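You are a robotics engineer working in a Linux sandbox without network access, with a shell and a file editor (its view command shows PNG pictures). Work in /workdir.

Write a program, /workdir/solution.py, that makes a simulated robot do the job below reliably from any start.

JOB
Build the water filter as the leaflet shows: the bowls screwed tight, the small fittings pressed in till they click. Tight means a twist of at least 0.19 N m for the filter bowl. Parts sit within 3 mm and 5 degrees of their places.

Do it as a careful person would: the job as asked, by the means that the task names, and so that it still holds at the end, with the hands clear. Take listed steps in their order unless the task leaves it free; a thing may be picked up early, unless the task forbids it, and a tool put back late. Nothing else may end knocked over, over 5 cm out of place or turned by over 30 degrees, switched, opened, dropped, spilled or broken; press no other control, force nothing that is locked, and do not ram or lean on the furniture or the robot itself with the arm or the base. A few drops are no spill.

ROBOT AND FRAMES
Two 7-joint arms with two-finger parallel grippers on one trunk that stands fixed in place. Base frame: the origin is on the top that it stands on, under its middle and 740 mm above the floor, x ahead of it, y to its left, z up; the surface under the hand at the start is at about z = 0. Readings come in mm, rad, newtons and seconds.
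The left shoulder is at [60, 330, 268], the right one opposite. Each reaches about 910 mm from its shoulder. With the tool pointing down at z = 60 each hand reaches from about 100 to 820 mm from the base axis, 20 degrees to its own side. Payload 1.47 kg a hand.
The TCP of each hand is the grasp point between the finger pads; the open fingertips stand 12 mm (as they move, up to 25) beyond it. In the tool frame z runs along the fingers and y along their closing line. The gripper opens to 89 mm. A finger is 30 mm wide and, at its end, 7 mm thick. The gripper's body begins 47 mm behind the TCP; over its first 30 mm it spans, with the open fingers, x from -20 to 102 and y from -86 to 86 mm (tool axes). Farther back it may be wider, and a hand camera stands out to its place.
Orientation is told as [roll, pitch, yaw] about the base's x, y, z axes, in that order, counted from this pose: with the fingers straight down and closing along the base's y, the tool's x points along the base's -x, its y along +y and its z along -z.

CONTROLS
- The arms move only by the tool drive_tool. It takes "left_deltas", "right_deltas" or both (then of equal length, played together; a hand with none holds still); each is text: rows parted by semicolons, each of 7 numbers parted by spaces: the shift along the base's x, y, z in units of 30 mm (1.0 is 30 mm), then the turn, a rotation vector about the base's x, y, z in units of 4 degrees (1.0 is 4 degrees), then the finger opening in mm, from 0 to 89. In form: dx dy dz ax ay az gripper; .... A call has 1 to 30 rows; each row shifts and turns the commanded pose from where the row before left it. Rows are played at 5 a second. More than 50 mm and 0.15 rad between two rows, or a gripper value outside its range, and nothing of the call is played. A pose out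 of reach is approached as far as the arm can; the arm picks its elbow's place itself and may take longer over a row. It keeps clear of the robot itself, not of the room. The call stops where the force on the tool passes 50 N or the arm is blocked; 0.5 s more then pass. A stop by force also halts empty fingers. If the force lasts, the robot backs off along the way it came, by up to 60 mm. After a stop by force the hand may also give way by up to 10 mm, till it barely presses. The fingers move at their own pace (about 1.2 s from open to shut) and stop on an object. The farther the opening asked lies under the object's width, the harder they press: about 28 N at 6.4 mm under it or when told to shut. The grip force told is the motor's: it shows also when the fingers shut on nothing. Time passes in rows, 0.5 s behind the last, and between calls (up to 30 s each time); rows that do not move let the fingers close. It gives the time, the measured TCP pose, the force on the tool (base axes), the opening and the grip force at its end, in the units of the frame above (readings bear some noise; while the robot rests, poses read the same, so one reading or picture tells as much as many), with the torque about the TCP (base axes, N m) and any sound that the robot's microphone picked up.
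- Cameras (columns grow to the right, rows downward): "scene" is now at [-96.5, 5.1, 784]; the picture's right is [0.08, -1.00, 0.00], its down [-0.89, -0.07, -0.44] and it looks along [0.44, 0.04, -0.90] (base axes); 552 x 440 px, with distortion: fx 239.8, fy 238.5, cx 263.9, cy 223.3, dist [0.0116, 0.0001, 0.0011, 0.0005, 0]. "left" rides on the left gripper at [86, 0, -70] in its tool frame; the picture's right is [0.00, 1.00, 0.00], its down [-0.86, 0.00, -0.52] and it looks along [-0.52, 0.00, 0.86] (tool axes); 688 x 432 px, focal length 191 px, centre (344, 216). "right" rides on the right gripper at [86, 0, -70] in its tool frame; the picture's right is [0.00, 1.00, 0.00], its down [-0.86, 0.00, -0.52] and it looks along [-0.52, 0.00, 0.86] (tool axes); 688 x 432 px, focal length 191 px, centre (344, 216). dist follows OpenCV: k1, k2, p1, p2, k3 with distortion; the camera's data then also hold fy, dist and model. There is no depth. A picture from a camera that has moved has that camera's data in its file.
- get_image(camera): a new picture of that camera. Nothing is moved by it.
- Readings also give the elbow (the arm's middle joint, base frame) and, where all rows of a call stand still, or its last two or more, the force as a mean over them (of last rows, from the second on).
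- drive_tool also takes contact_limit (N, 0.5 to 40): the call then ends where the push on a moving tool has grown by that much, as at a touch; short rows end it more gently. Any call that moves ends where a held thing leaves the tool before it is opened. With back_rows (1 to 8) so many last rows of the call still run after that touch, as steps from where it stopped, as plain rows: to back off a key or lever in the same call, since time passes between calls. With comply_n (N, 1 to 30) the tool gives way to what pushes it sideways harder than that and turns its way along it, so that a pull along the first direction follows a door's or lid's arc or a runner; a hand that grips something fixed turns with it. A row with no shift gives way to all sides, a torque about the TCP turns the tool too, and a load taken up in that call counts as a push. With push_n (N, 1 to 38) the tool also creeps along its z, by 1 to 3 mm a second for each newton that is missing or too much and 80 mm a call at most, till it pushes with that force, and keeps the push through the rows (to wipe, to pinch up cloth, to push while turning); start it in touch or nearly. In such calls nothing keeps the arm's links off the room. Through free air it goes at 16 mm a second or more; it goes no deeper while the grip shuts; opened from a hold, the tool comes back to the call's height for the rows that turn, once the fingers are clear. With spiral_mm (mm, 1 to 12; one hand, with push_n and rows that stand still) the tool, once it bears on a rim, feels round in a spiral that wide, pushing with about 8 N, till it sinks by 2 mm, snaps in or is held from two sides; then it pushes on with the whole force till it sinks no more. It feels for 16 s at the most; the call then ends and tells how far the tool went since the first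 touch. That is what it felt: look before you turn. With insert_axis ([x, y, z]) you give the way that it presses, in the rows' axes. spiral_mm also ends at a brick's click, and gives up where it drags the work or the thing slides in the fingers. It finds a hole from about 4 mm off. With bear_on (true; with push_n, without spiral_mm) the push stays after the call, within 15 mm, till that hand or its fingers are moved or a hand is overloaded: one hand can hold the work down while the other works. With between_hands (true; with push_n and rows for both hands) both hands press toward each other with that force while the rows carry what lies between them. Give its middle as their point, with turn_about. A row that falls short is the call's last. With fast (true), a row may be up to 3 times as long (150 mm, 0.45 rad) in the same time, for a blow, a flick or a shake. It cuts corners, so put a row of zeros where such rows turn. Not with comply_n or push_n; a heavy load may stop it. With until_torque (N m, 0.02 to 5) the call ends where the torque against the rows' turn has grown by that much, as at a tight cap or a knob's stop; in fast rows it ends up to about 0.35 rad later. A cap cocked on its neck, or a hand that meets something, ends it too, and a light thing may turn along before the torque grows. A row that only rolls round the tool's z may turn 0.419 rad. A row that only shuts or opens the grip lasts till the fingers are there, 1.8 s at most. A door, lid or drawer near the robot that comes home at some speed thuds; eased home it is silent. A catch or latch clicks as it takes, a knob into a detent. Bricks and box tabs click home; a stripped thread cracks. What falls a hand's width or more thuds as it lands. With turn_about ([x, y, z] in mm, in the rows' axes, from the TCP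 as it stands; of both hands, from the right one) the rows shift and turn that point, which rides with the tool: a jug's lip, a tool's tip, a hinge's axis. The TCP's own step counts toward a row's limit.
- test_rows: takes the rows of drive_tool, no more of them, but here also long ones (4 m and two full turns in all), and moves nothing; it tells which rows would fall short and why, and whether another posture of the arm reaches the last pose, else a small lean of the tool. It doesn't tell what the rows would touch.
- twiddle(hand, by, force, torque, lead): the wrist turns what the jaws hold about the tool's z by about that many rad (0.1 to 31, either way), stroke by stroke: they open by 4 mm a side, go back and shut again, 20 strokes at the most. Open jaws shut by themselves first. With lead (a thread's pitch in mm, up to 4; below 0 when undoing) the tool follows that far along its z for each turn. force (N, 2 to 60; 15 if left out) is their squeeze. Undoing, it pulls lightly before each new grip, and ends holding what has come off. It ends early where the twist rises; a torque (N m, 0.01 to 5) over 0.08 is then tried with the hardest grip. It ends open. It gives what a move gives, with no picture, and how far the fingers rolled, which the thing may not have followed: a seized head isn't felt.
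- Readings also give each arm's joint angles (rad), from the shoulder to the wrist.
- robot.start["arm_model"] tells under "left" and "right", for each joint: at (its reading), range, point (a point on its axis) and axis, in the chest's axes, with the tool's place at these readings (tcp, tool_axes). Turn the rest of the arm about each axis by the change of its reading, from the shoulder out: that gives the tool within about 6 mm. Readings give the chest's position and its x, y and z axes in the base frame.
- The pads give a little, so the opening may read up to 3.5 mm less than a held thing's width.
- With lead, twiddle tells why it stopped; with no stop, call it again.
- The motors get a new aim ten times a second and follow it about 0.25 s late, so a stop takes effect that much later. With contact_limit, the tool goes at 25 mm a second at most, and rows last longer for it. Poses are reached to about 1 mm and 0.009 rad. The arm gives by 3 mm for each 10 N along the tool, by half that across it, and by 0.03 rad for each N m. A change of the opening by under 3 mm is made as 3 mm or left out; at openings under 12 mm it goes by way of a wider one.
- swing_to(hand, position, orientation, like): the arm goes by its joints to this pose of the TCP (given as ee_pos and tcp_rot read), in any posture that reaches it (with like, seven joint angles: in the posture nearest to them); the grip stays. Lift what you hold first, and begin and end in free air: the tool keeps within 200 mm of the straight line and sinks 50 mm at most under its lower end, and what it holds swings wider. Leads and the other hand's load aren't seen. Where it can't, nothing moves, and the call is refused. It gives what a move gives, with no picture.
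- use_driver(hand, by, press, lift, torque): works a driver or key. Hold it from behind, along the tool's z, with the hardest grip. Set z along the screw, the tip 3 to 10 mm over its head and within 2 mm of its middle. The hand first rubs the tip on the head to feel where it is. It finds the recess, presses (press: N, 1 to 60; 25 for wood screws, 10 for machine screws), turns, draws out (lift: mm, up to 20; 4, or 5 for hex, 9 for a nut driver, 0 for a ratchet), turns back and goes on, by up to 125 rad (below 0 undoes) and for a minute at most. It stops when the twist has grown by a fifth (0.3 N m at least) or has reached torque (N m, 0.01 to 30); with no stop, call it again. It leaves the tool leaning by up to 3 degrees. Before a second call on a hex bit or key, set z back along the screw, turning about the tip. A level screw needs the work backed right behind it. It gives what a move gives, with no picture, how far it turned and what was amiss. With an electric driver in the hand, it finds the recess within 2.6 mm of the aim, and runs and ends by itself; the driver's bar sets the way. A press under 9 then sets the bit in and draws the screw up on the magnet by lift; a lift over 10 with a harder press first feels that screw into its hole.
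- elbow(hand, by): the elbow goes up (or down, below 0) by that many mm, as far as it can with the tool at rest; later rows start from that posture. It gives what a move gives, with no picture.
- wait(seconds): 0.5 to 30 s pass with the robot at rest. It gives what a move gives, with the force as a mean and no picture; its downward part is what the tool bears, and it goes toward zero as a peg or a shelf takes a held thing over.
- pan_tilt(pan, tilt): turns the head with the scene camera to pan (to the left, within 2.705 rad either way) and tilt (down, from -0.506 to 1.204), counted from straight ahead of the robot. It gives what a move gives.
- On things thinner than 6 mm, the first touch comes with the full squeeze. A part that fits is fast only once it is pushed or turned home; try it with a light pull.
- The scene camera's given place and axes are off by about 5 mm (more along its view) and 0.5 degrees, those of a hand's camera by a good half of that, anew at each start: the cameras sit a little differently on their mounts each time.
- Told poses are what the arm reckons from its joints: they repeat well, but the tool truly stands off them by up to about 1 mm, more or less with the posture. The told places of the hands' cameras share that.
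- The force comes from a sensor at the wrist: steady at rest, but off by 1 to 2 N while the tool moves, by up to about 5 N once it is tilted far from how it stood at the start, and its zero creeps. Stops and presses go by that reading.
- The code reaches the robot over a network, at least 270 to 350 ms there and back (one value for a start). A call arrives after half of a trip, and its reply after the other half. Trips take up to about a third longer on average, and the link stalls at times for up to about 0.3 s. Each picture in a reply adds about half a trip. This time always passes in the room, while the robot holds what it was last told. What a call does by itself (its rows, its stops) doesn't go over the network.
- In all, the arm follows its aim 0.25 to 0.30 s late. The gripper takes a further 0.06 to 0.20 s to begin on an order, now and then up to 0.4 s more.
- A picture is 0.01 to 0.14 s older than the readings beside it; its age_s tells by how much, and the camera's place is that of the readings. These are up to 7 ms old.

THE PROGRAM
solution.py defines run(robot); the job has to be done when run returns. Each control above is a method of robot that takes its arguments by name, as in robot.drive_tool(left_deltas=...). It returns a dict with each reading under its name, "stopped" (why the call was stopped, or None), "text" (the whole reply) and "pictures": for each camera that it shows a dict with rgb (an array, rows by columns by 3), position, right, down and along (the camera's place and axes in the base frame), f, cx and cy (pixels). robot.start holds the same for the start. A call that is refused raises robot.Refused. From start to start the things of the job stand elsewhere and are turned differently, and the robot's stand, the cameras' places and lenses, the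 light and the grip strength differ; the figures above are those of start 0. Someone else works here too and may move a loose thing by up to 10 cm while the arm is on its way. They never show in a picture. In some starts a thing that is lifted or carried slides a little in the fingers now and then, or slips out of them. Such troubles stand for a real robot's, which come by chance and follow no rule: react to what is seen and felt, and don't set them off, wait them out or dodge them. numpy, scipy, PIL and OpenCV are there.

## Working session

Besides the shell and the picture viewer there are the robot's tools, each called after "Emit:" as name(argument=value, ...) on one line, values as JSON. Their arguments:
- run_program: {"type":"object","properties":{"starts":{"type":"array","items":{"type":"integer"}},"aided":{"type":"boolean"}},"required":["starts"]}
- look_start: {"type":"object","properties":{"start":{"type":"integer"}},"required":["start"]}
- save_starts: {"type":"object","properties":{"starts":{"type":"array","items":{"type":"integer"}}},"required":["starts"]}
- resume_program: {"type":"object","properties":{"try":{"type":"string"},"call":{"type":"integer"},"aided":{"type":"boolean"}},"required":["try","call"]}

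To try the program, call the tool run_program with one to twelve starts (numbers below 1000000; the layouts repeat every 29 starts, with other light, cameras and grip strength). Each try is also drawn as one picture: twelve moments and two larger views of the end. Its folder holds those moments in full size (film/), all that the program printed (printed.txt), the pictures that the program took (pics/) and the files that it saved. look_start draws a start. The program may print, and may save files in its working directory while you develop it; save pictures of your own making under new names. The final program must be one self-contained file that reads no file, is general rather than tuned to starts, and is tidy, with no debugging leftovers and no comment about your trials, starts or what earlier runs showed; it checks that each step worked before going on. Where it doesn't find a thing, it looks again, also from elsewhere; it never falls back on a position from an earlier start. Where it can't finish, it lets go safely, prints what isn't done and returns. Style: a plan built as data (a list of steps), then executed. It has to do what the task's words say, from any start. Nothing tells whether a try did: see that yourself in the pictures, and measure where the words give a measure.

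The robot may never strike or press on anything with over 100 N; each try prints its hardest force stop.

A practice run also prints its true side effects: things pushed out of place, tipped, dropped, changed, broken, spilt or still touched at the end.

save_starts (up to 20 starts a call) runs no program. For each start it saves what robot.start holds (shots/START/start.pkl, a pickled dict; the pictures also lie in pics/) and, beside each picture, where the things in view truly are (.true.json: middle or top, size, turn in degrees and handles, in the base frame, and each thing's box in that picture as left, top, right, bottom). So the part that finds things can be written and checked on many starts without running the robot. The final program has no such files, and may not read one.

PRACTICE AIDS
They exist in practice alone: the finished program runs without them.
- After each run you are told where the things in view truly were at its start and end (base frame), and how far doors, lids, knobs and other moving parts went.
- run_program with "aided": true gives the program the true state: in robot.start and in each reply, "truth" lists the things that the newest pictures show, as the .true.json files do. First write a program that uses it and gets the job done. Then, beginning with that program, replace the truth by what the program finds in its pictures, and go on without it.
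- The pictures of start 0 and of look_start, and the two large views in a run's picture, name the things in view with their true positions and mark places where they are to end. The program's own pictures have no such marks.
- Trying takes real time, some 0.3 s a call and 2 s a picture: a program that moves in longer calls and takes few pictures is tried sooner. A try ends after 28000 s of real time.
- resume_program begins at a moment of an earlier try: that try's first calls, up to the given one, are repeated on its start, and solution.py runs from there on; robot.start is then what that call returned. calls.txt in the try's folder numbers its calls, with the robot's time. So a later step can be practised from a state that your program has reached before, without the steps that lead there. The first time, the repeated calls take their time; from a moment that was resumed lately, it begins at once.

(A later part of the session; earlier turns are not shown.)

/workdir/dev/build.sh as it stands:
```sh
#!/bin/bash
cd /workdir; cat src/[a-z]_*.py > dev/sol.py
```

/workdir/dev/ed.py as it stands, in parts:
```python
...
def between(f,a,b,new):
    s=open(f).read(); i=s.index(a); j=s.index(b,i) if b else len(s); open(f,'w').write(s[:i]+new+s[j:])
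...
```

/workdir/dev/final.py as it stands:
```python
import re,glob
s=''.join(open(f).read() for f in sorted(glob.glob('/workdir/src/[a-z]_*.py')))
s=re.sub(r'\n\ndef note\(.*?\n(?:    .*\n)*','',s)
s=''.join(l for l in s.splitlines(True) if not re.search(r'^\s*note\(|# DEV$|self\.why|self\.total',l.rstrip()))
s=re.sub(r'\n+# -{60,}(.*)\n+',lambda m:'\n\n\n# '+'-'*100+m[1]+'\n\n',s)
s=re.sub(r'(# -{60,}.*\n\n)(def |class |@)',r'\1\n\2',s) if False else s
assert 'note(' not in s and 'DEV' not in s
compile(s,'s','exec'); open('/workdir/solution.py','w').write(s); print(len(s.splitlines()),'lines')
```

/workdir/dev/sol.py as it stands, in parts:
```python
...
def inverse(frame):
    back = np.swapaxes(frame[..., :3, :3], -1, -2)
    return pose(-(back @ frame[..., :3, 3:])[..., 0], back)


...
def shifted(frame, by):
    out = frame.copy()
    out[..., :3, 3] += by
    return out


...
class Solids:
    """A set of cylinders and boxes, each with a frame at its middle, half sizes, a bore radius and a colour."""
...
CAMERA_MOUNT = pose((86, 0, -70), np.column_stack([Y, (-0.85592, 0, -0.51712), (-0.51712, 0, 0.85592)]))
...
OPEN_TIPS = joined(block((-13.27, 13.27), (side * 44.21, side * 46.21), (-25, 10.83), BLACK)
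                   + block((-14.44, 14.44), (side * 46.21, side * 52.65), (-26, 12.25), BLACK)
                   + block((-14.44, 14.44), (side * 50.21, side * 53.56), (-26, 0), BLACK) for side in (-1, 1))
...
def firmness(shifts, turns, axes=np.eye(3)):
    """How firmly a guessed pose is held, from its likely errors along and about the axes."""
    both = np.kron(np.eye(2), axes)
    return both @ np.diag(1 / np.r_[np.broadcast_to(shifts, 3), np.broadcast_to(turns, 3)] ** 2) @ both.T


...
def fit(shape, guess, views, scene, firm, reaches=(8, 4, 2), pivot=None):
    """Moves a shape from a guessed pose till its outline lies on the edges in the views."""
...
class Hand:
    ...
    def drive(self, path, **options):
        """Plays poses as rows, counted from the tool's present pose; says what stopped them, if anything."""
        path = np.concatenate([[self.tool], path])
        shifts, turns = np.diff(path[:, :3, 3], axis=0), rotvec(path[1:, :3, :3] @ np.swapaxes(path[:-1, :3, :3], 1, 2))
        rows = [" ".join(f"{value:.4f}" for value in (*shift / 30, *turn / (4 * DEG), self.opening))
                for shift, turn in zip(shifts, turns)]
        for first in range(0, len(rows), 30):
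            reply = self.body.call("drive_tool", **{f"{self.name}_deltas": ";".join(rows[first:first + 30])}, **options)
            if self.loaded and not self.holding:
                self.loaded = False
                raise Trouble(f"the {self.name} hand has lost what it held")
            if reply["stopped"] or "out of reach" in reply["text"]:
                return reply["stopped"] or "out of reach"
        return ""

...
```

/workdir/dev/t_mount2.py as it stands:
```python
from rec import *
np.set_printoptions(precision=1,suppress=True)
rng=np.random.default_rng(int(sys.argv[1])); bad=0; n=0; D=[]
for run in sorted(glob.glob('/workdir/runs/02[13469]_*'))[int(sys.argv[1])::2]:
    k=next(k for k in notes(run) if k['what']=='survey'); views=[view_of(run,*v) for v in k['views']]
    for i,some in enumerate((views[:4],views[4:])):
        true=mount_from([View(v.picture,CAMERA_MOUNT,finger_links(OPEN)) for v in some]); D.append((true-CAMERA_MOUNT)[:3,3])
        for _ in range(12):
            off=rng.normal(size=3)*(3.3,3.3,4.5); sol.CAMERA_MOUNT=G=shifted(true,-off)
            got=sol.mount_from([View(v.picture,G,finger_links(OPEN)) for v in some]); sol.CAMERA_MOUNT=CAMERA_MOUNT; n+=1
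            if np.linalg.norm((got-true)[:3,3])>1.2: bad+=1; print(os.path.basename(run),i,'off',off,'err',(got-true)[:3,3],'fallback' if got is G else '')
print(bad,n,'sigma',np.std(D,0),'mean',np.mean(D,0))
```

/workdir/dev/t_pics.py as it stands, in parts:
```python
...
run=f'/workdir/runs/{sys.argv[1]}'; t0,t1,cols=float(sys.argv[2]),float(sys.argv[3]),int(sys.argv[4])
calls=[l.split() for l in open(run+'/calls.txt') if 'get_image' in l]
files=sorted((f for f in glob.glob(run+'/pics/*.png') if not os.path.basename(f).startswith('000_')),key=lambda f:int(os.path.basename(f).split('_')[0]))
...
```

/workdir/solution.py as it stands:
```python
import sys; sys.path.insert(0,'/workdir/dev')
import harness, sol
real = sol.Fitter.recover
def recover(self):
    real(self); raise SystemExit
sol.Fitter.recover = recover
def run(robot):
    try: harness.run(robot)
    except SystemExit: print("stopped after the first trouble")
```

```bash
cd /workdir; sed -n 1,176p src/d_vision.py; cat dev/ed.py; grep -n "mount_from" src/*.py
```

```text
# ---------------------------------------------------------------------------------------------------- pictures

# How plain colours look against the table: mean and spread of log brightness, red over green and green over blue.
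SHADES = [
    (GREY, (-0.05, -0.002, -0.002), (0.22, 0.014, 0.019)), (BEIGE, (-0.03, 0.065, 0.125), (0.26, 0.018, 0.032)),
    (STEEL, (0.12, -0.018, -0.026), (0.20, 0.013, 0.017)), (WHITE, (0.38, 0.006, 0.005), (0.17, 0.016, 0.021)),
    (WHITE, (-0.15, 0.020, 0.030), (0.30, 0.014, 0.020)), (BLACK, (-1.15, 0.015, -0.008), (0.36, 0.026, 0.036)),
    (BLUE, (-0.40, -0.20, -0.23), (0.33, 0.080, 0.060)), (BLUE, (-0.65, -0.07, -0.12), (0.25, 0.045, 0.050)),
    (RED, (-0.55, 0.46, 0.04), (0.32, 0.100, 0.060)), (GREEN, (-0.55, -0.27, 0.22), (0.34, 0.090, 0.065)),
    (ORANGE, (-0.30, 0.26, 0.38), (0.35, 0.045, 0.085))]
Fit = namedtuple("Fit", "pose match seen")
Edges = namedtuple("Edges", "points normals pixels found")


def likeness(rgb):
    """How likely pixels, scaled so that the table is 1, show each plain colour; the colour is the first axis."""
    r, g, b = np.moveaxis(rgb + np.float32(0.06), -1, 0)
    features = np.log((r + g + b) / 3.18), (r - g) / (r + g), (g - b) / (g + b)
    odds = np.zeros((CHROME, *r.shape), np.float32)
    for colour, means, spreads in SHADES:
        off = 1 + sum(((feature - mean) / spread) ** 2 for feature, mean, spread in zip(features, means, spreads)) / 7
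        odds[colour] += 1 / (off * off) ** 2 / off / float(np.prod(spreads))
    return odds / odds.sum(0)


def firmness(shifts, turns, axes=np.eye(3)):
    """How firmly a guessed pose is held, from its likely errors along and about the axes."""
    both = np.kron(np.eye(2), axes)
    return both @ np.diag(1 / np.r_[np.broadcast_to(shifts, 3), np.broadcast_to(turns, 3)] ** 2) @ both.T


class View:
    """A hand camera's picture, with the robot's own parts that may show in it."""

    def __init__(self, picture, frame, robot):
        self.picture = picture
        self.rgb, self.f, self.centre = picture["rgb"], picture["f"], np.array([picture["cx"], picture["cy"]]) - 0.5
        self.frame, self.robot = frame, robot
        self.size = np.array(self.rgb.shape[1::-1])
        sample = cv2.blur(self.rgb[:self.size[1] * 2 // 3], (5, 5))[::4, ::4].reshape(-1, 3).astype(np.float32) + 1
        sample = sample[sample.mean(1) > 0.6 * np.median(sample)]
        tint = np.abs(np.log(sample[:, 0] / sample[:, 2]) - 0.1) + np.abs(np.log(sample[:, 0] / sample[:, 1]) - 0.04)
        self.table = np.median(sample[tint <= max(np.quantile(tint, 0.25), 0.2)], 0)
        self._maps = None

    eye = property(lambda self: self.frame[:3, 3])

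    def project(self, points):
        local = (points - self.eye) @ self.frame[:3, :3]
        return self.centre + self.f * local[..., :2] / np.maximum(local[..., 2:], 1), local[..., 2]

    def rays(self, pixels):
        return (pixels - self.centre) / self.f @ self.frame[:3, :2].T + self.frame[:3, 2]

    def shows(self, points, margin=3):
        pixels, depth = self.project(points)
        return (depth > 15) & (pixels > margin).all(-1) & (pixels < self.size - 1 - margin).all(-1)

    def sample(self, pixels):
        x, y = np.moveaxis(pixels.astype(np.float32), -1, 0)
        return cv2.remap(self.rgb, x, y, cv2.INTER_LINEAR, borderMode=cv2.BORDER_REPLICATE) / self.table

    def map_of(self, colour):
        """The likeness of every pixel to a colour; chrome shows as a crowd of edges."""
        if self._maps is None:
            smooth = cv2.GaussianBlur(self.rgb / self.table, (0, 0), 0.8)
            shade = np.log(smooth + np.float32(0.1))
            busy = sum(np.abs(cv2.Sobel(shade, -1, *order)) for order in ((1, 0), (0, 1))).mean(2)
            busy = np.clip(cv2.GaussianBlur(busy, (0, 0), 2) * 1.6 - 0.25, 0, 1)
            self._maps = (255 * np.concatenate([likeness(smooth), busy[None]])).astype(np.uint8)
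        return self._maps[colour] / np.float32(255)

    def cover(self, solids, margin=2):
        """Which pixels the solids cover."""
        mask = np.zeros(self.size[::-1], np.uint8)
        for k in range(len(solids)):
            spacing = max(solids.halves[k].max() / 4, solids.halves[k].min() / 2)
            pixels, depth = self.project(solids[k:k + 1].skin(spacing))
            if (depth > 5).sum() > 2:
                corners = np.clip(pixels[depth > 5], -9000, 9000).round().astype(np.int32)
                cv2.fillConvexPoly(mask, cv2.convexHull(corners), 1)
        return cv2.dilate(mask, np.ones((2 * margin + 1,) * 2, np.uint8)) > 0

    def edges(self, own, scene, reach):
        """Follows the visible outline of the solids and finds the picture's edge within reach pixels of each point."""
        distance = max(np.linalg.norm(own.frames[:, :3, 3] - self.eye, axis=1).min(), 60)
        points, ways = own.outline(self.eye, 2.5 * distance / self.f)
        inside = self.shows(points, 4)
        if inside.sum() < 5:
            return None
        points, ways = points[inside], ways[inside]
        pixels, depth = self.project(points)
        normals = unit(self.project(points + 0.1 * ways)[0] - pixels)[:, ::-1] * (-1, 1)
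        all_ = own + scene[scene.colours != GLASS] + self.robot
        rays = self.rays(np.concatenate([pixels - 1.2 * normals, pixels + 1.2 * normals, pixels]))
        hits, numbers = all_.cast(self.eye, rays)
        numbers = numbers.reshape(3, -1)[:2]
        colours = np.where(numbers < 0, UNKNOWN, all_.colours[numbers])
        is_own = (numbers >= 0) & (numbers < len(own)) & (colours != UNKNOWN)
        by_finger = (numbers >= len(all_) - len(self.robot)) & (colours == BLACK)
        keep = (hits[-len(depth):] > depth - 1.5) & (colours[0] != colours[1]) & is_own.any(0) & ~by_finger.any(0)
        if keep.sum() < 5:
            return None
        points, pixels, normals, colours = points[keep], pixels[keep], normals[keep], colours[:, keep]
        offsets, found = self._search(pixels, normals, colours, reach)
        return Edges(points, normals, pixels + offsets[:, None] * normals, found)

    def _search(self, pixels, normals, colours, reach):
        """Where along each normal the first colour gives way to the second, and whether it does.

        Chrome has no colour of its own and is full of edges, of which the outermost are preferred. The shadow
        beside a black thing looks black too, so there a step in brightness will do.
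        """
        steps, lines = np.arange(-reach - 2.5, reach + 3), np.arange(len(pixels))
        rgb = self.sample(pixels[:, None] + steps[:, None] * normals[:, None])
        like = np.concatenate([likeness(rgb), np.zeros((2, *rgb.shape[:2]), np.float32)])
        lead = like[colours[0], lines] - like[colours[1], lines]
        count = 2 * reach + 1
        contrast = sum(weight * lead[:, k:k + count] for k, weight in enumerate((0.25, 0.4, 0.35, -0.35, -0.4, -0.25)))
        shade = np.log(rgb + 0.1)
        change = sum(weight * shade[:, k + 1:k + 1 + count] for k, weight in enumerate((0.5, 0.5, -0.5, -0.5)))
        lit, black = np.isin(colours, (GREY, BEIGE, STEEL)), colours == BLACK
        for side, start in ((0, 1), (1, 4)):
            darker = (2 * side - 1) * change.mean(2) * like[BLACK, :, start:start + count]
            contrast = np.where((black[side] & lit[1 - side])[:, None], np.maximum(contrast, darker), contrast)
        steepness = np.linalg.norm(change, axis=2)
        sharpness, away = steepness / (steepness + 0.3), np.arange(-reach, reach + 1) / reach
        shiny = (colours[0] == CHROME)[:, None] * 1.0 - (colours[1] == CHROME)[:, None]
        response = np.where(shiny, sharpness + 0.6 * np.clip(contrast, 0, 1) + 0.12 * shiny * away,
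                            0.5 * np.clip(contrast / 0.2, 0, 1) * sharpness + np.minimum(contrast, 1))
        best = (response - 0.2 * away ** 2).argmax(1)
        slopes = (rgb[:, :-1] - rgb[:, 1:])[lines[:, None], best[:, None] + np.arange(5)]
        slopes = np.maximum(np.einsum("nkc,nc->nk", slopes, unit(change[lines, best])), 0)
        slopes = np.maximum(slopes - 0.2 * slopes.max(1, keepdims=True), 0) + 1e-6
        return best - reach + slopes @ np.arange(-2, 3) / slopes.sum(1), response[lines, best] > 0.35

    def misfit(self, edges, points):
        """How many pixels the found edges lie from the points, and how that changes as the points move."""
        pixels, depth = self.project(points)
        slant = ((pixels - self.centre) * edges.normals).sum(1) / self.f
        scale = self.f / np.maximum(depth, 1)
        rates = np.column_stack([edges.normals, -slant]) @ self.frame[:3, :3].T * scale[:, None]
        return ((edges.pixels - pixels) * edges.normals).sum(1), rates


def fit(shape, guess, views, scene, firm, reaches=(8, 4, 2), pivot=None):
    """Moves a shape from a guessed pose till its outline lies on the edges in the views."""
    shape = shape[shape.colours != GLASS]
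    pivot = shape.frames[:, :3, 3].mean(0) if pivot is None else pivot
    place, traced = guess, []
    for reach in reaches:
        traced = [(view, view.edges(shape.at(place), scene, reach)) for view in views]
        traced = [(view, edges, apply(inverse(place), edges.points)) for view, edges in traced if edges]
        for scale in (0.6 * reach, 0.35 * reach, 0.25 * reach):
            middle = apply(place, [pivot])[0]
            away = np.r_[middle - apply(guess, [pivot])[0], rotvec(place[:3, :3] @ guess[:3, :3].T)]
            gram, pull = firm.copy(), -firm @ away
            for view, edges, local in traced:
                points = apply(place, local)
                errors, rates = view.misfit(edges, points)
                rates = np.hstack([rates, cross(points - middle, rates)])
                weights = edges.found / (1 + (errors / scale) ** 2) * min(1, 30 / len(errors)) / max(scale, 0.7) ** 2
                gram, pull = gram + rates.T * weights @ rates, pull + rates.T @ (weights * errors)
            step = np.linalg.solve(gram, pull)
            place = shifted(turned(place, step[3:], middle), step[:3])
    hits = [edges.found & (np.abs(view.misfit(edges, apply(place, local))[0]) < 1.2) for view, edges, local in traced]
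    seen = sum(map(len, hits))
    return Fit(place, sum(map(np.sum, hits)) / (seen + 3), seen)


def mount_from(views):
    """The camera's true place on the tool, from views of the open fingers given in the tool frame."""
    tips = fit(OPEN_TIPS, np.eye(4), views, Solids(), firmness(3.0, 0.003), (9, 5, 2, 2), CAMERA_MOUNT[:3, 3])
    return inverse(tips.pose) @ CAMERA_MOUNT if tips.match > 0.5 else CAMERA_MOUNT


def sub(f,a,b):
    s=open(f).read(); assert s.count(a)==1,(f,a[:60],s.count(a)); open(f,'w').write(s.replace(a,b))
def between(f,a,b,new):
    s=open(f).read(); i=s.index(a); j=s.index(b,i) if b else len(s); open(f,'w').write(s[:i]+new+s[j:])
A,B,C,D,E,F,G,H,I=['/workdir/src/'+n+'.py' for n in 'a_geom b_robot c_parts d_vision e_motion f_bench g_plan h_work i_job'.split()]
src/d_vision.py:171:def mount_from(views):
src/e_motion.py:64:        self.mount = mount_from([View(view.picture, CAMERA_MOUNT, finger_links(OPEN)) for view in views])
```

```bash
cd /workdir/dev; python3 - <<'E'
from ed import *
between(D,'def mount_from(views):','def best_views',
'''def mount_from(views):
    """The camera's true place on the tool, from views of the open fingers given in the tool frame."""
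    fits = []
    for y, z in ((0, 0), (0, 7), (0, -7), (5, 0), (-5, 0), (5, 7), (-5, 7), (5, -7), (-5, -7)):
        guess = shifted(np.eye(4), y * Y + z * Z)
        fits.append(fit(OPEN_TIPS, guess, views, Solids(), firmness(3.0, 0.003), (9, 5, 2, 2), CAMERA_MOUNT[:3, 3]))
        if fits[-1].match > 0.68:
            break
    tips = max(fits, key=lambda one: one.match)
    return inverse(tips.pose) @ CAMERA_MOUNT if tips.match > 0.5 else CAMERA_MOUNT


''')
E
cd ..; bash dev/build.sh; cd dev; export OMP_NUM_THREADS=1; (time python3 t_mount2.py 0 > /tmp/m0.txt) 2>&1 | grep real & python3 t_mount2.py 1 > /tmp/m1.txt; wait; cat /tmp/m0.txt /tmp/m1.txt
```

```text
real	3m1.401s
0 384 sigma [1.9 1.4 2.9] mean [ 0.7 -0.1  1.1]
024_start121 0 off [ -3.5   0.3 -13.9] err [ 3.5 -0.3 13.9] fallback
026_start86 0 off [ -8.   -0.4 -13.1] err [ 8.   0.4 13.1] fallback
2 384 sigma [2.2 1.9 3.4] mean [-0.1 -0.1  1.9]
```

```bash
cd /workdir/dev; export OMP_NUM_THREADS=1; cat det2.py | head -40; (time timeout 560 python3 det2.py 0 6 > /tmp/d0.txt) 2>&1 | grep real & timeout 560 python3 det2.py 3 6 > /tmp/d1.txt; wait; cat /tmp/d0.txt /tmp/d1.txt | cut -c1-220
```

```text
# det2.py shard n : first surveys of recent runs, found anew
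import sys,time; sys.path.insert(0,'/workdir/dev')
from rec import *
np.set_printoptions(precision=0,suppress=True,linewidth=200)
runs=sorted(glob.glob('/workdir/runs/02[134]_*'))[int(sys.argv[1])::int(sys.argv[2])]
for run in runs:
    k=next(k for k in notes(run) if k['what']=='survey'); old=bench_of(k['state'])
    views=[view_of(run,*v) for v in k['views']]
    b=Bench([Part(p.name,p.kind) for p in old.parts]); ev=Evidence(views); t=time.time()
    b.find_fixtures(ev); b.find_parts(ev)
    out=[]
    for p in b.parts:
        if p.pose is None: out.append(p.name+' NONE'); continue
        d=min([min(p.kind.apart(p.pose,q.pose),p.kind.apart(p.kind.end_for_end(p.pose),q.pose) if p.kind.reversible else 1e9) for q in old.parts if q.kind is p.kind and q.pose is not None] or [999])
        if d>3: out.append('%s %.0f'%(p.name,d))
    print(os.path.basename(run),out,'%.0fs'%(time.time()-t),flush=True)
real	2m8.473s
021_start30 [] 33s
021_start55 [] 34s
023_start110 [] 30s
024_start122 [] 28s
021_start45 [] 33s
023_start104 [] 28s
023_start87 [] 28s
024_start135 [] 30s
```

```bash
cd /workdir; python3 dev/final.py; cp solution.py dev/solution_030.py; python3 /tmp/unused.py solution.py; awk 'length>120' solution.py | wc -l; diff dev/solution_028.py solution.py
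```

```text
2191 lines
unused top ['run']
unused attrs set()
undefined free {'needed', 'self', 'obstacles'}
undefined height {'place', 'hand'}
0
768c768,769
<         Chrome has no colour of its own and is full of edges, of which the outermost are preferred.
---
>         Chrome has no colour of its own and is full of edges, of which the outermost are preferred. The shadow
>         beside a black thing looks black too, so there a step in brightness will do.
777a779,782
>         lit, black = np.isin(colours, (GREY, BEIGE, STEEL)), colours == BLACK
>         for side, start in ((0, 1), (1, 4)):
>             darker = (2 * side - 1) * change.mean(2) * like[BLACK, :, start:start + count]
>             contrast = np.where((black[side] & lit[1 - side])[:, None], np.maximum(contrast, darker), contrast)
825c830,836
<     tips = fit(OPEN_TIPS, np.eye(4), views, Solids(), firmness(3.0, 0.003), (9, 5, 2, 2), CAMERA_MOUNT[:3, 3])
---
>     fits = []
>     for y, z in ((0, 0), (0, 7), (0, -7), (5, 0), (-5, 0), (5, 7), (-5, 7), (5, -7), (-5, -7)):
>         guess = shifted(np.eye(4), y * Y + z * Z)
>         fits.append(fit(OPEN_TIPS, guess, views, Solids(), firmness(3.0, 0.003), (9, 5, 2, 2), CAMERA_MOUNT[:3, 3]))
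>         if fits[-1].match > 0.68:
>             break
>     tips = max(fits, key=lambda one: one.match)
```

Emit:
run_program(starts=[228,229,231,235,239,243,247])

```text
start 228: the program ran to its end; ended at 1283 s after 608 calls; force stops 0; side effects: none; picture: runs/030_start228/film.png
truly, at the start (base frame, mm): white cartridge middle [282.0, -192.0, 44.0], turned -10.0 degrees; black cartridge middle [225.0, 323.0, 44.0], turned 98.0 degrees; orange cartridge middle [282.0, -298.0, 17.0], turned -4.0 degrees; filter bowl middle [291.0, 291.0, 36.0], turned 150.0 degrees; filter bowl middle [358.0, -105.0, 57.0], turned -90.0 degrees; filter bowl middle [394.0, -212.0, 36.0], turned -163.0 degrees; filter spout middle [403.0, -27.0, 76.0], turned 0.0 degrees; inlet elbow middle [372.0, 339.0, 16.0], turned -159.0 degrees; flow knob middle [373.0, 279.0, 19.0], turned -2.0 degrees; water filter leaflet middle [581.0, 183.0, 133.0], turned -88.0 degrees; filter base middle [246.0, 85.0, 39.0], turned -90.0 degrees; beige work board middle [308.0, 85.0, 12.0], turned -90.0 degrees
truly, at the end (base frame, mm): white cartridge middle [245.0, 172.0, 88.0], turned -10.0 degrees; black cartridge middle [246.0, 88.0, 88.0], turned 98.0 degrees; orange cartridge middle [246.0, 2.0, 88.0], turned -35.0 degrees; filter bowl middle [245.0, 172.0, 89.0], turned 46.0 degrees; filter bowl middle [246.0, 87.0, 89.0], turned -75.0 degrees; filter bowl middle [246.0, 2.0, 89.0], turned -42.0 degrees; filter spout middle [245.0, -56.0, 109.0], turned -91.0 degrees; inlet elbow middle [257.0, 226.0, 62.0], turned -90.0 degrees; flush stopper middle [223.0, 226.0, 58.0], turned -49.0 degrees; flow knob middle [222.0, -56.0, 57.0], turned -24.0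 degrees
The filter is built.

start 229: the program ran to its end; ended at 1531 s after 711 calls; force stops 0; side effects: none; picture: runs/030_start229/film.png
truly, at the start (base frame, mm): white cartridge middle [216.0, -237.0, 44.0], turned -24.0 degrees; black cartridge middle [127.0, 256.0, 18.0], turned 89.0 degrees; orange cartridge middle [486.0, -253.0, 17.0], turned -94.0 degrees; filter bowl middle [269.0, 255.0, 36.0], turned 35.0 degrees; filter bowl middle [299.0, -173.0, 36.0], turned 167.0 degrees; filter bowl middle [304.0, -264.0, 36.0], turned -159.0 degrees; filter spout middle [403.0, -77.0, 76.0], turned 0.0 degrees; inlet elbow middle [187.0, 290.0, 16.0], turned -167.0 degrees; flush stopper middle [387.0, 380.0, 10.0], turned 164.0 degrees; flow knob middle [336.0, 138.0, 19.0], turned 94.0 degrees; water filter leaflet middle [587.0, 34.0, 133.0], turned -91.0 degrees; filter base middle [246.0, 35.0, 39.0], turned -90.0 degrees; beige work board middle [308.0, 35.0, 12.0], turned -90.0 degrees
truly, at the end (base frame, mm): white cartridge middle [246.0, 123.0, 88.0], turned -24.0 degrees; black cartridge middle [247.0, 38.0, 88.0], turned -64.0 degrees; orange cartridge middle [247.0, -47.0, 88.0], turned -113.0 degrees; filter bowl middle [246.0, 38.0, 89.0], turned 13.0 degrees; filter bowl middle [246.0, -47.0, 89.0], turned -33.0 degrees; filter bowl middle [246.0, 123.0, 89.0], turned 97.0 degrees; filter spout middle [244.0, -104.0, 109.0], turned -91.0 degrees; inlet elbow middle [258.0, 177.0, 62.0], turned -91.0 degrees; flush stopper middle [224.0, 177.0, 58.0], turned -155.0 degrees; flow knob middle [222.0, -105.0, 57.0], turned 18.0 degrees
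Trying again: the right hand has lost what it held.
The filter is built.

start 231: the program ran to its end; ended at 1668 s after 797 calls; force stops 0; side effects: none; picture: runs/030_start231/film.png
truly, at the start (base frame, mm): white cartridge middle [228.0, -180.0, 44.0], turned -90.0 degrees; black cartridge middle [376.0, 269.0, 44.0], turned 80.0 degrees; orange cartridge middle [199.0, -254.0, 44.0], turned -99.0 degrees; filter bowl middle [384.0, 40.0, 36.0], turned 169.0 degrees; filter bowl middle [358.0, -155.0, 57.0], turned -90.0 degrees; filter bowl middle [358.0, -245.0, 57.0], turned -90.0 degrees; filter spout middle [403.0, -77.0, 76.0], turned 0.0 degrees; inlet elbow middle [173.0, 262.0, 14.0], turned 178.0 degrees; flush stopper middle [462.0, 370.0, 16.0], turned 17.0 degrees; flow knob middle [401.0, 162.0, 19.0], turned -169.0 degrees; water filter leaflet middle [571.0, 82.0, 133.0], turned -89.0 degrees; filter base middle [246.0, 35.0, 39.0], turned -90.0 degrees; beige work board middle [308.0, 35.0, 12.0], turned -90.0 degrees
truly, at the end (base frame, mm): white cartridge middle [245.0, 123.0, 88.0], turned 131.0 degrees; black cartridge middle [246.0, 38.0, 88.0], turned 80.0 degrees; orange cartridge middle [246.0, -47.0, 88.0], turned -98.0 degrees; filter bowl middle [245.0, 38.0, 89.0], turned -150.0 degrees; filter bowl middle [245.0, 123.0, 89.0], turned -79.0 degrees; filter bowl middle [246.0, -47.0, 89.0], turned -77.0 degrees; filter spout middle [245.0, -105.0, 109.0], turned -91.0 degrees; inlet elbow middle [256.0, 177.0, 62.0], turned -90.0 degrees; flush stopper middle [222.0, 177.0, 58.0], turned -52.0 degrees; flow knob middle [223.0, -105.0, 57.0], turned -174.0 degrees
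Trying again: the white cartridge has not stayed in its place.
Trying again: the bowl is not where it was.
Trying again: the left hand has lost what it held.
Trying again: the spout has not clicked in.
The filter is built.

start 235: the program ran to its end; ended at 1251 s after 576 calls; force stops 0; side effects: none; picture: runs/030_start235/film.png
truly, at the start (base frame, mm): white cartridge middle [135.0, -147.0, 18.0], turned 96.0 degrees; black cartridge middle [139.0, 410.0, 17.0], turned -107.0 degrees; orange cartridge middle [306.0, -179.0, 44.0], turned 136.0 degrees; filter bowl middle [406.0, 329.0, 36.0], turned -28.0 degrees; filter bowl middle [404.0, -76.0, 36.0], turned 140.0 degrees; filter bowl middle [421.0, -191.0, 37.0], turned -90.0 degrees; filter spout middle [403.0, 23.0, 76.0], turned 0.0 degrees; inlet elbow middle [251.0, 379.0, 16.0], turned 31.0 degrees; flow knob middle [343.0, 53.0, 19.0], turned 90.0 degrees; water filter leaflet middle [595.0, 71.0, 133.0], turned -88.0 degrees; filter base middle [246.0, 135.0, 39.0], turned -90.0 degrees; beige work board middle [308.0, 135.0, 12.0], turned -90.0 degrees
truly, at the end (base frame, mm): white cartridge middle [245.0, 223.0, 88.0], turned 23.0 degrees; black cartridge middle [245.0, 138.0, 88.0], turned -89.0 degrees; orange cartridge middle [245.0, 54.0, 88.0], turned 141.0 degrees; filter bowl middle [245.0, 223.0, 89.0], turned 54.0 degrees; filter bowl middle [245.0, 138.0, 89.0], turned 24.0 degrees; filter bowl middle [245.0, 53.0, 89.0], turned -49.0 degrees; filter spout middle [244.0, -4.0, 109.0], turned -91.0 degrees; inlet elbow middle [257.0, 278.0, 62.0], turned -90.0 degrees; flush stopper middle [223.0, 277.0, 58.0], turned 19.0 degrees; flow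 knob middle [221.0, -5.0, 57.0], turned -29.0 degrees
The filter is built.

start 239: the program ran to its end; ended at 1188 s after 562 calls; force stops 0; side effects: none; picture: runs/030_start239/film.png
truly, at the start (base frame, mm): white cartridge middle [127.0, 22.0, 17.0], turned -98.0 degrees; black cartridge middle [318.0, 358.0, 44.0], turned -158.0 degrees; orange cartridge middle [270.0, -309.0, 17.0], turned 3.0 degrees; filter bowl middle [358.0, 275.0, 57.0], turned -90.0 degrees; filter bowl middle [358.0, -105.0, 57.0], turned -90.0 degrees; filter bowl middle [378.0, -242.0, 37.0], turned -90.0 degrees; filter spout middle [403.0, -27.0, 76.0], turned 0.0 degrees; inlet elbow middle [433.0, 330.0, 16.0], turned 74.0 degrees; flush stopper middle [310.0, 402.0, 18.0], turned -119.0 degrees; flow knob middle [327.0, 154.0, 19.0], turned -36.0 degrees; water filter leaflet middle [585.0, 128.0, 133.0], turned -93.0 degrees; beige work board middle [308.0, 85.0, 12.0], turned -90.0 degrees; filter base middle [246.0, 85.0, 39.0], turned -90.0 degrees
truly, at the end (base frame, mm): white cartridge middle [246.0, 173.0, 88.0], turned -101.0 degrees; black cartridge middle [246.0, 89.0, 88.0], turned -154.0 degrees; orange cartridge middle [246.0, 4.0, 88.0], turned -48.0 degrees; filter bowl middle [246.0, 88.0, 89.0], turned -79.0 degrees; filter bowl middle [246.0, 173.0, 89.0], turned -77.0 degrees; filter bowl middle [246.0, 3.0, 89.0], turned -9.0 degrees; filter spout middle [245.0, -54.0, 109.0], turned -91.0 degrees; inlet elbow middle [258.0, 227.0, 62.0], turned -90.0 degrees; flush stopper middle [224.0, 227.0, 58.0], turned 22.0 degrees; flow knob middle [222.0, -55.0, 57.0], turned -92.0 degrees
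The filter is built.

start 243: the program ran to its end; ended at 1116 s after 523 calls; force stops 0; side effects: none; picture: runs/030_start243/film.png
truly, at the start (base frame, mm): white cartridge middle [211.0, -179.0, 44.0], turned -169.0 degrees; black cartridge middle [265.0, 280.0, 44.0], turned 50.0 degrees; orange cartridge middle [312.0, -264.0, 44.0], turned 163.0 degrees; filter bowl middle [341.0, 187.0, 36.0], turned 93.0 degrees; filter bowl middle [344.0, -25.0, 36.0], turned -87.0 degrees; filter bowl middle [428.0, -257.0, 36.0], turned 0.0 degrees; filter spout middle [403.0, -77.0, 76.0], turned 0.0 degrees; inlet elbow middle [410.0, 275.0, 16.0], turned -34.0 degrees; flush stopper middle [418.0, 387.0, 10.0], turned 116.0 degrees; flow knob middle [414.0, 169.0, 19.0], turned 93.0 degrees; water filter leaflet middle [588.0, 111.0, 133.0], turned -90.0 degrees; beige work board middle [308.0, 35.0, 12.0], turned -90.0 degrees; filter base middle [246.0, 35.0, 39.0], turned -90.0 degrees
truly, at the end (base frame, mm): white cartridge middle [247.0, 123.0, 88.0], turned -172.0 degrees; black cartridge middle [247.0, 38.0, 88.0], turned 50.0 degrees; orange cartridge middle [247.0, -47.0, 88.0], turned 161.0 degrees; filter bowl middle [246.0, 123.0, 89.0], turned 66.0 degrees; filter bowl middle [247.0, 38.0, 89.0], turned 19.0 degrees; filter bowl middle [247.0, -47.0, 89.0], turned -31.0 degrees; filter spout middle [245.0, -104.0, 109.0], turned -91.0 degrees; inlet elbow middle [258.0, 177.0, 62.0], turned -90.0 degrees; flush stopper middle [224.0, 177.0, 58.0], turned -85.0 degrees; flow knob middle [223.0, -105.0, 57.0], turned 92.0 degrees
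The filter is built.

start 247: the program ran to its end; ended at 1452 s after 663 calls; force stops 0; side effects: none; picture: runs/030_start247/film.png
truly, at the start (base frame, mm): white cartridge middle [228.0, -180.0, 44.0], turned -90.0 degrees; black cartridge middle [193.0, 283.0, 44.0], turned -95.0 degrees; orange cartridge middle [290.0, -290.0, 44.0], turned -101.0 degrees; filter bowl middle [391.0, 239.0, 36.0], turned 48.0 degrees; filter bowl middle [358.0, -155.0, 57.0], turned -90.0 degrees; filter bowl middle [371.0, -280.0, 36.0], turned -90.0 degrees; filter spout middle [403.0, -77.0, 76.0], turned 0.0 degrees; inlet elbow middle [193.0, 234.0, 16.0], turned 25.0 degrees; flush stopper middle [418.0, 314.0, 17.0], turned -73.0 degrees; flow knob middle [348.0, 124.0, 19.0], turned -29.0 degrees; water filter leaflet middle [580.0, 8.0, 133.0], turned -96.0 degrees; filter base middle [246.0, 35.0, 39.0], turned -90.0 degrees; beige work board middle [308.0, 35.0, 12.0], turned -90.0 degrees
truly, at the end (base frame, mm): white cartridge middle [246.0, 121.0, 88.0], turned -91.0 degrees; black cartridge middle [247.0, 37.0, 88.0], turned -91.0 degrees; orange cartridge middle [248.0, -48.0, 88.0], turned -102.0 degrees; filter bowl middle [246.0, 121.0, 89.0], turned 31.0 degrees; filter bowl middle [247.0, 36.0, 89.0], turned -93.0 degrees; filter bowl middle [248.0, -49.0, 89.0], turned -35.0 degrees; filter spout middle [247.0, -106.0, 109.0], turned -91.0 degrees; inlet elbow middle [257.0, 175.0, 62.0], turned -90.0 degrees; flush stopper middle [223.0, 175.0, 58.0], turned 42.0 degrees; flow knob middle [224.0, -107.0, 57.0], turned -21.0 degrees
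Trying again: the left hand has lost what it held.
Trying again: the right hand has lost what it held.
The filter is built.
```

```bash
cd /workdir; ls runs/030_start231; cat runs/030_start231/printed.txt; head -5 runs/030_start231/calls.txt | cut -c1-200; wc -l runs/030_start231/calls.txt
```

```text
calls.txt
film
film.png
pics
printed.txt
solution.py
Trying again: the white cartridge has not stayed in its place.
Trying again: the bowl is not where it was.
Trying again: the left hand has lost what it held.
Trying again: the spout has not clicked in.
The filter is built.
1 1.8 s swing_to
2 3.7 s swing_to
3 5.5 s swing_to
4 7.3 s swing_to
5 10.0 s swing_to
797 runs/030_start231/calls.txt
```

View /workdir/runs/030_start231/film.png

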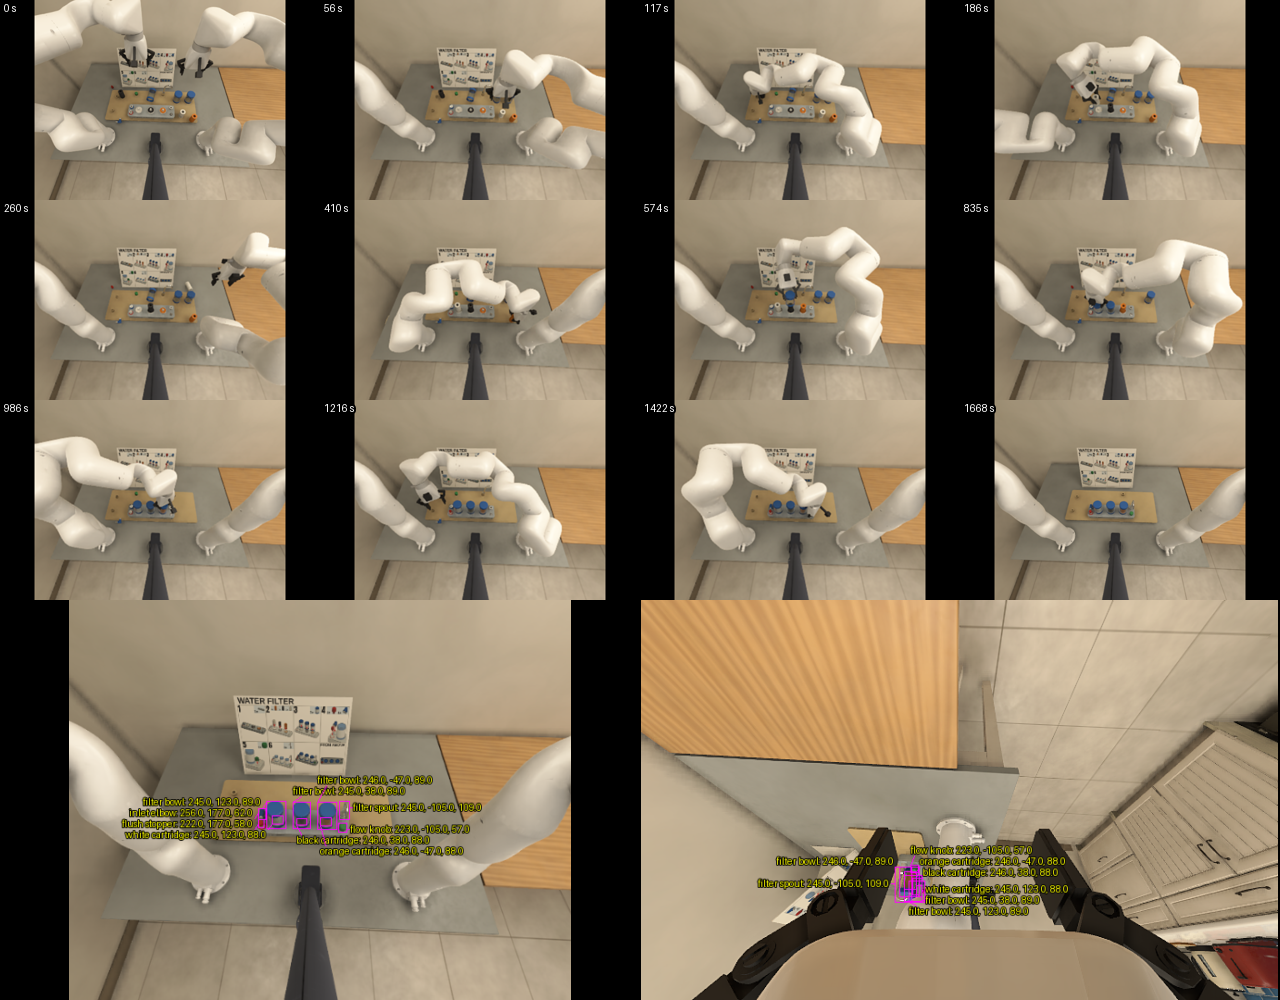

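```bash
cd /workdir; cat dev/t_pics.py; sed -n 1,130p runs/030_start231/calls.txt | awk '{printf "%s:%s:%s  ", $1,$2,$4} END {print ""}' | sed 's/drive_tool/d/g; s/swing_to/S/g; s/get_image/I/g'; ls runs/030_start231/pics | head -20; ls runs/030_start231/pics | wc -l
```

```text
import sys,glob,os,cv2,numpy as np
# t_pics.py run t0 t1 cols [crop]
run=f'/workdir/runs/{sys.argv[1]}'; t0,t1,cols=float(sys.argv[2]),float(sys.argv[3]),int(sys.argv[4])
calls=[l.split() for l in open(run+'/calls.txt') if 'get_image' in l]
files=sorted((f for f in glob.glob(run+'/pics/*.png') if not os.path.basename(f).startswith('000_')),key=lambda f:int(os.path.basename(f).split('_')[0]))
ims=[]
for c,f in zip(calls,files):
    if t0<=float(c[1])<=t1:
        im=cv2.imread(f); im=cv2.resize(im[60:340,204:484],(280,280)) if len(sys.argv)>5 else cv2.resize(im,None,fx=.55,fy=.55,interpolation=cv2.INTER_AREA)
        cv2.putText(im,f'{c[0]} t{c[1]} {f[-9:-4]}',(3,14),0,.5,(0,255,255),1); ims.append(im)
ims+=[0*ims[0]]*(-len(ims)%cols)
cv2.imwrite('/tmp/m.png',np.vstack([np.hstack(ims[i:i+cols]) for i in range(0,len(ims),cols)])); print(len(ims),len(calls),len(files))
1:1.8:S  2:3.7:S  3:5.5:S  4:7.3:S  5:10.0:S  6:13.1:S  7:16.2:S  8:17.5:wait  9:17.8:I  10:20.9:S  11:23.9:S  12:25.2:wait  13:25.5:I  14:29.9:S  15:31.3:wait  16:31.6:I  17:33.8:S  18:35.1:wait  19:35.4:I  20:38.0:S  21:39.9:S  22:41.8:S  23:45.5:S  24:48.3:S  25:49.6:wait  26:50.0:I  27:53.0:S  28:55.8:S  29:57.1:wait  30:57.4:I  31:61.9:S  32:63.2:wait  33:63.5:I  34:65.8:S  35:67.1:wait  36:67.4:I  37:98.8:S  38:100.9:S  39:102.9:S  40:104.2:wait  41:104.5:I  42:106.4:d  43:108.0:d  44:109.3:wait  45:109.6:I  46:110.8:d  47:115.3:d  48:116.9:d  49:118.6:d  50:122.4:d  51:123.8:wait  52:124.0:I  53:126.1:d  54:127.7:d  55:129.0:wait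  56:129.3:I  57:131.7:d  58:132.7:d  59:136.6:d  60:138.1:d  61:140.1:d  62:141.7:d  63:143.1:wait  64:143.3:I  65:146.7:d  66:148.6:S  67:151.0:S  68:152.3:wait  69:152.7:I  70:154.5:d  71:156.1:d  72:157.4:wait  73:157.7:I  74:158.9:d  75:163.7:d  76:165.4:d  77:167.0:d  78:171.6:d  79:172.9:wait  80:173.2:I  81:174.4:d  82:175.8:wait  83:176.1:I  84:180.4:S  85:182.8:S  86:185.8:S  87:187.4:S  88:188.9:S  89:191.1:S  90:192.5:wait  91:192.8:I  92:197.5:S  93:199.4:S  94:201.2:S  95:203.0:S  96:204.7:S  97:207.3:S  98:209.5:d  99:211.3:d  100:212.6:wait  101:212.8:I  102:215.3:d  103:216.3:d  104:220.6:d  105:222.0:d  106:223.9:d  107:225.6:d  108:226.8:wait  109:227.1:I  110:230.8:d  111:232.2:d  112:233.9:d  113:236.4:S  114:238.2:S  115:240.8:S  116:242.1:wait  117:242.4:I  118:245.7:S  119:248.6:S  120:249.9:wait  121:250.2:I  122:254.7:S  123:256.1:wait  124:256.4:I  125:258.5:S  126:259.8:wait  127:260.1:I  128:262.2:S  129:264.1:S  130:266.0:S  
000_left.json
000_left.png
000_right.json
000_right.png
000_scene.json
000_scene.png
011_left.json
011_left.png
016_left.json
016_left.png
020_left.json
020_left.png
024_left.json
024_left.png
033_right.json
033_right.png
038_right.json
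038_right.png
042_right.json
042_right.png
254
```

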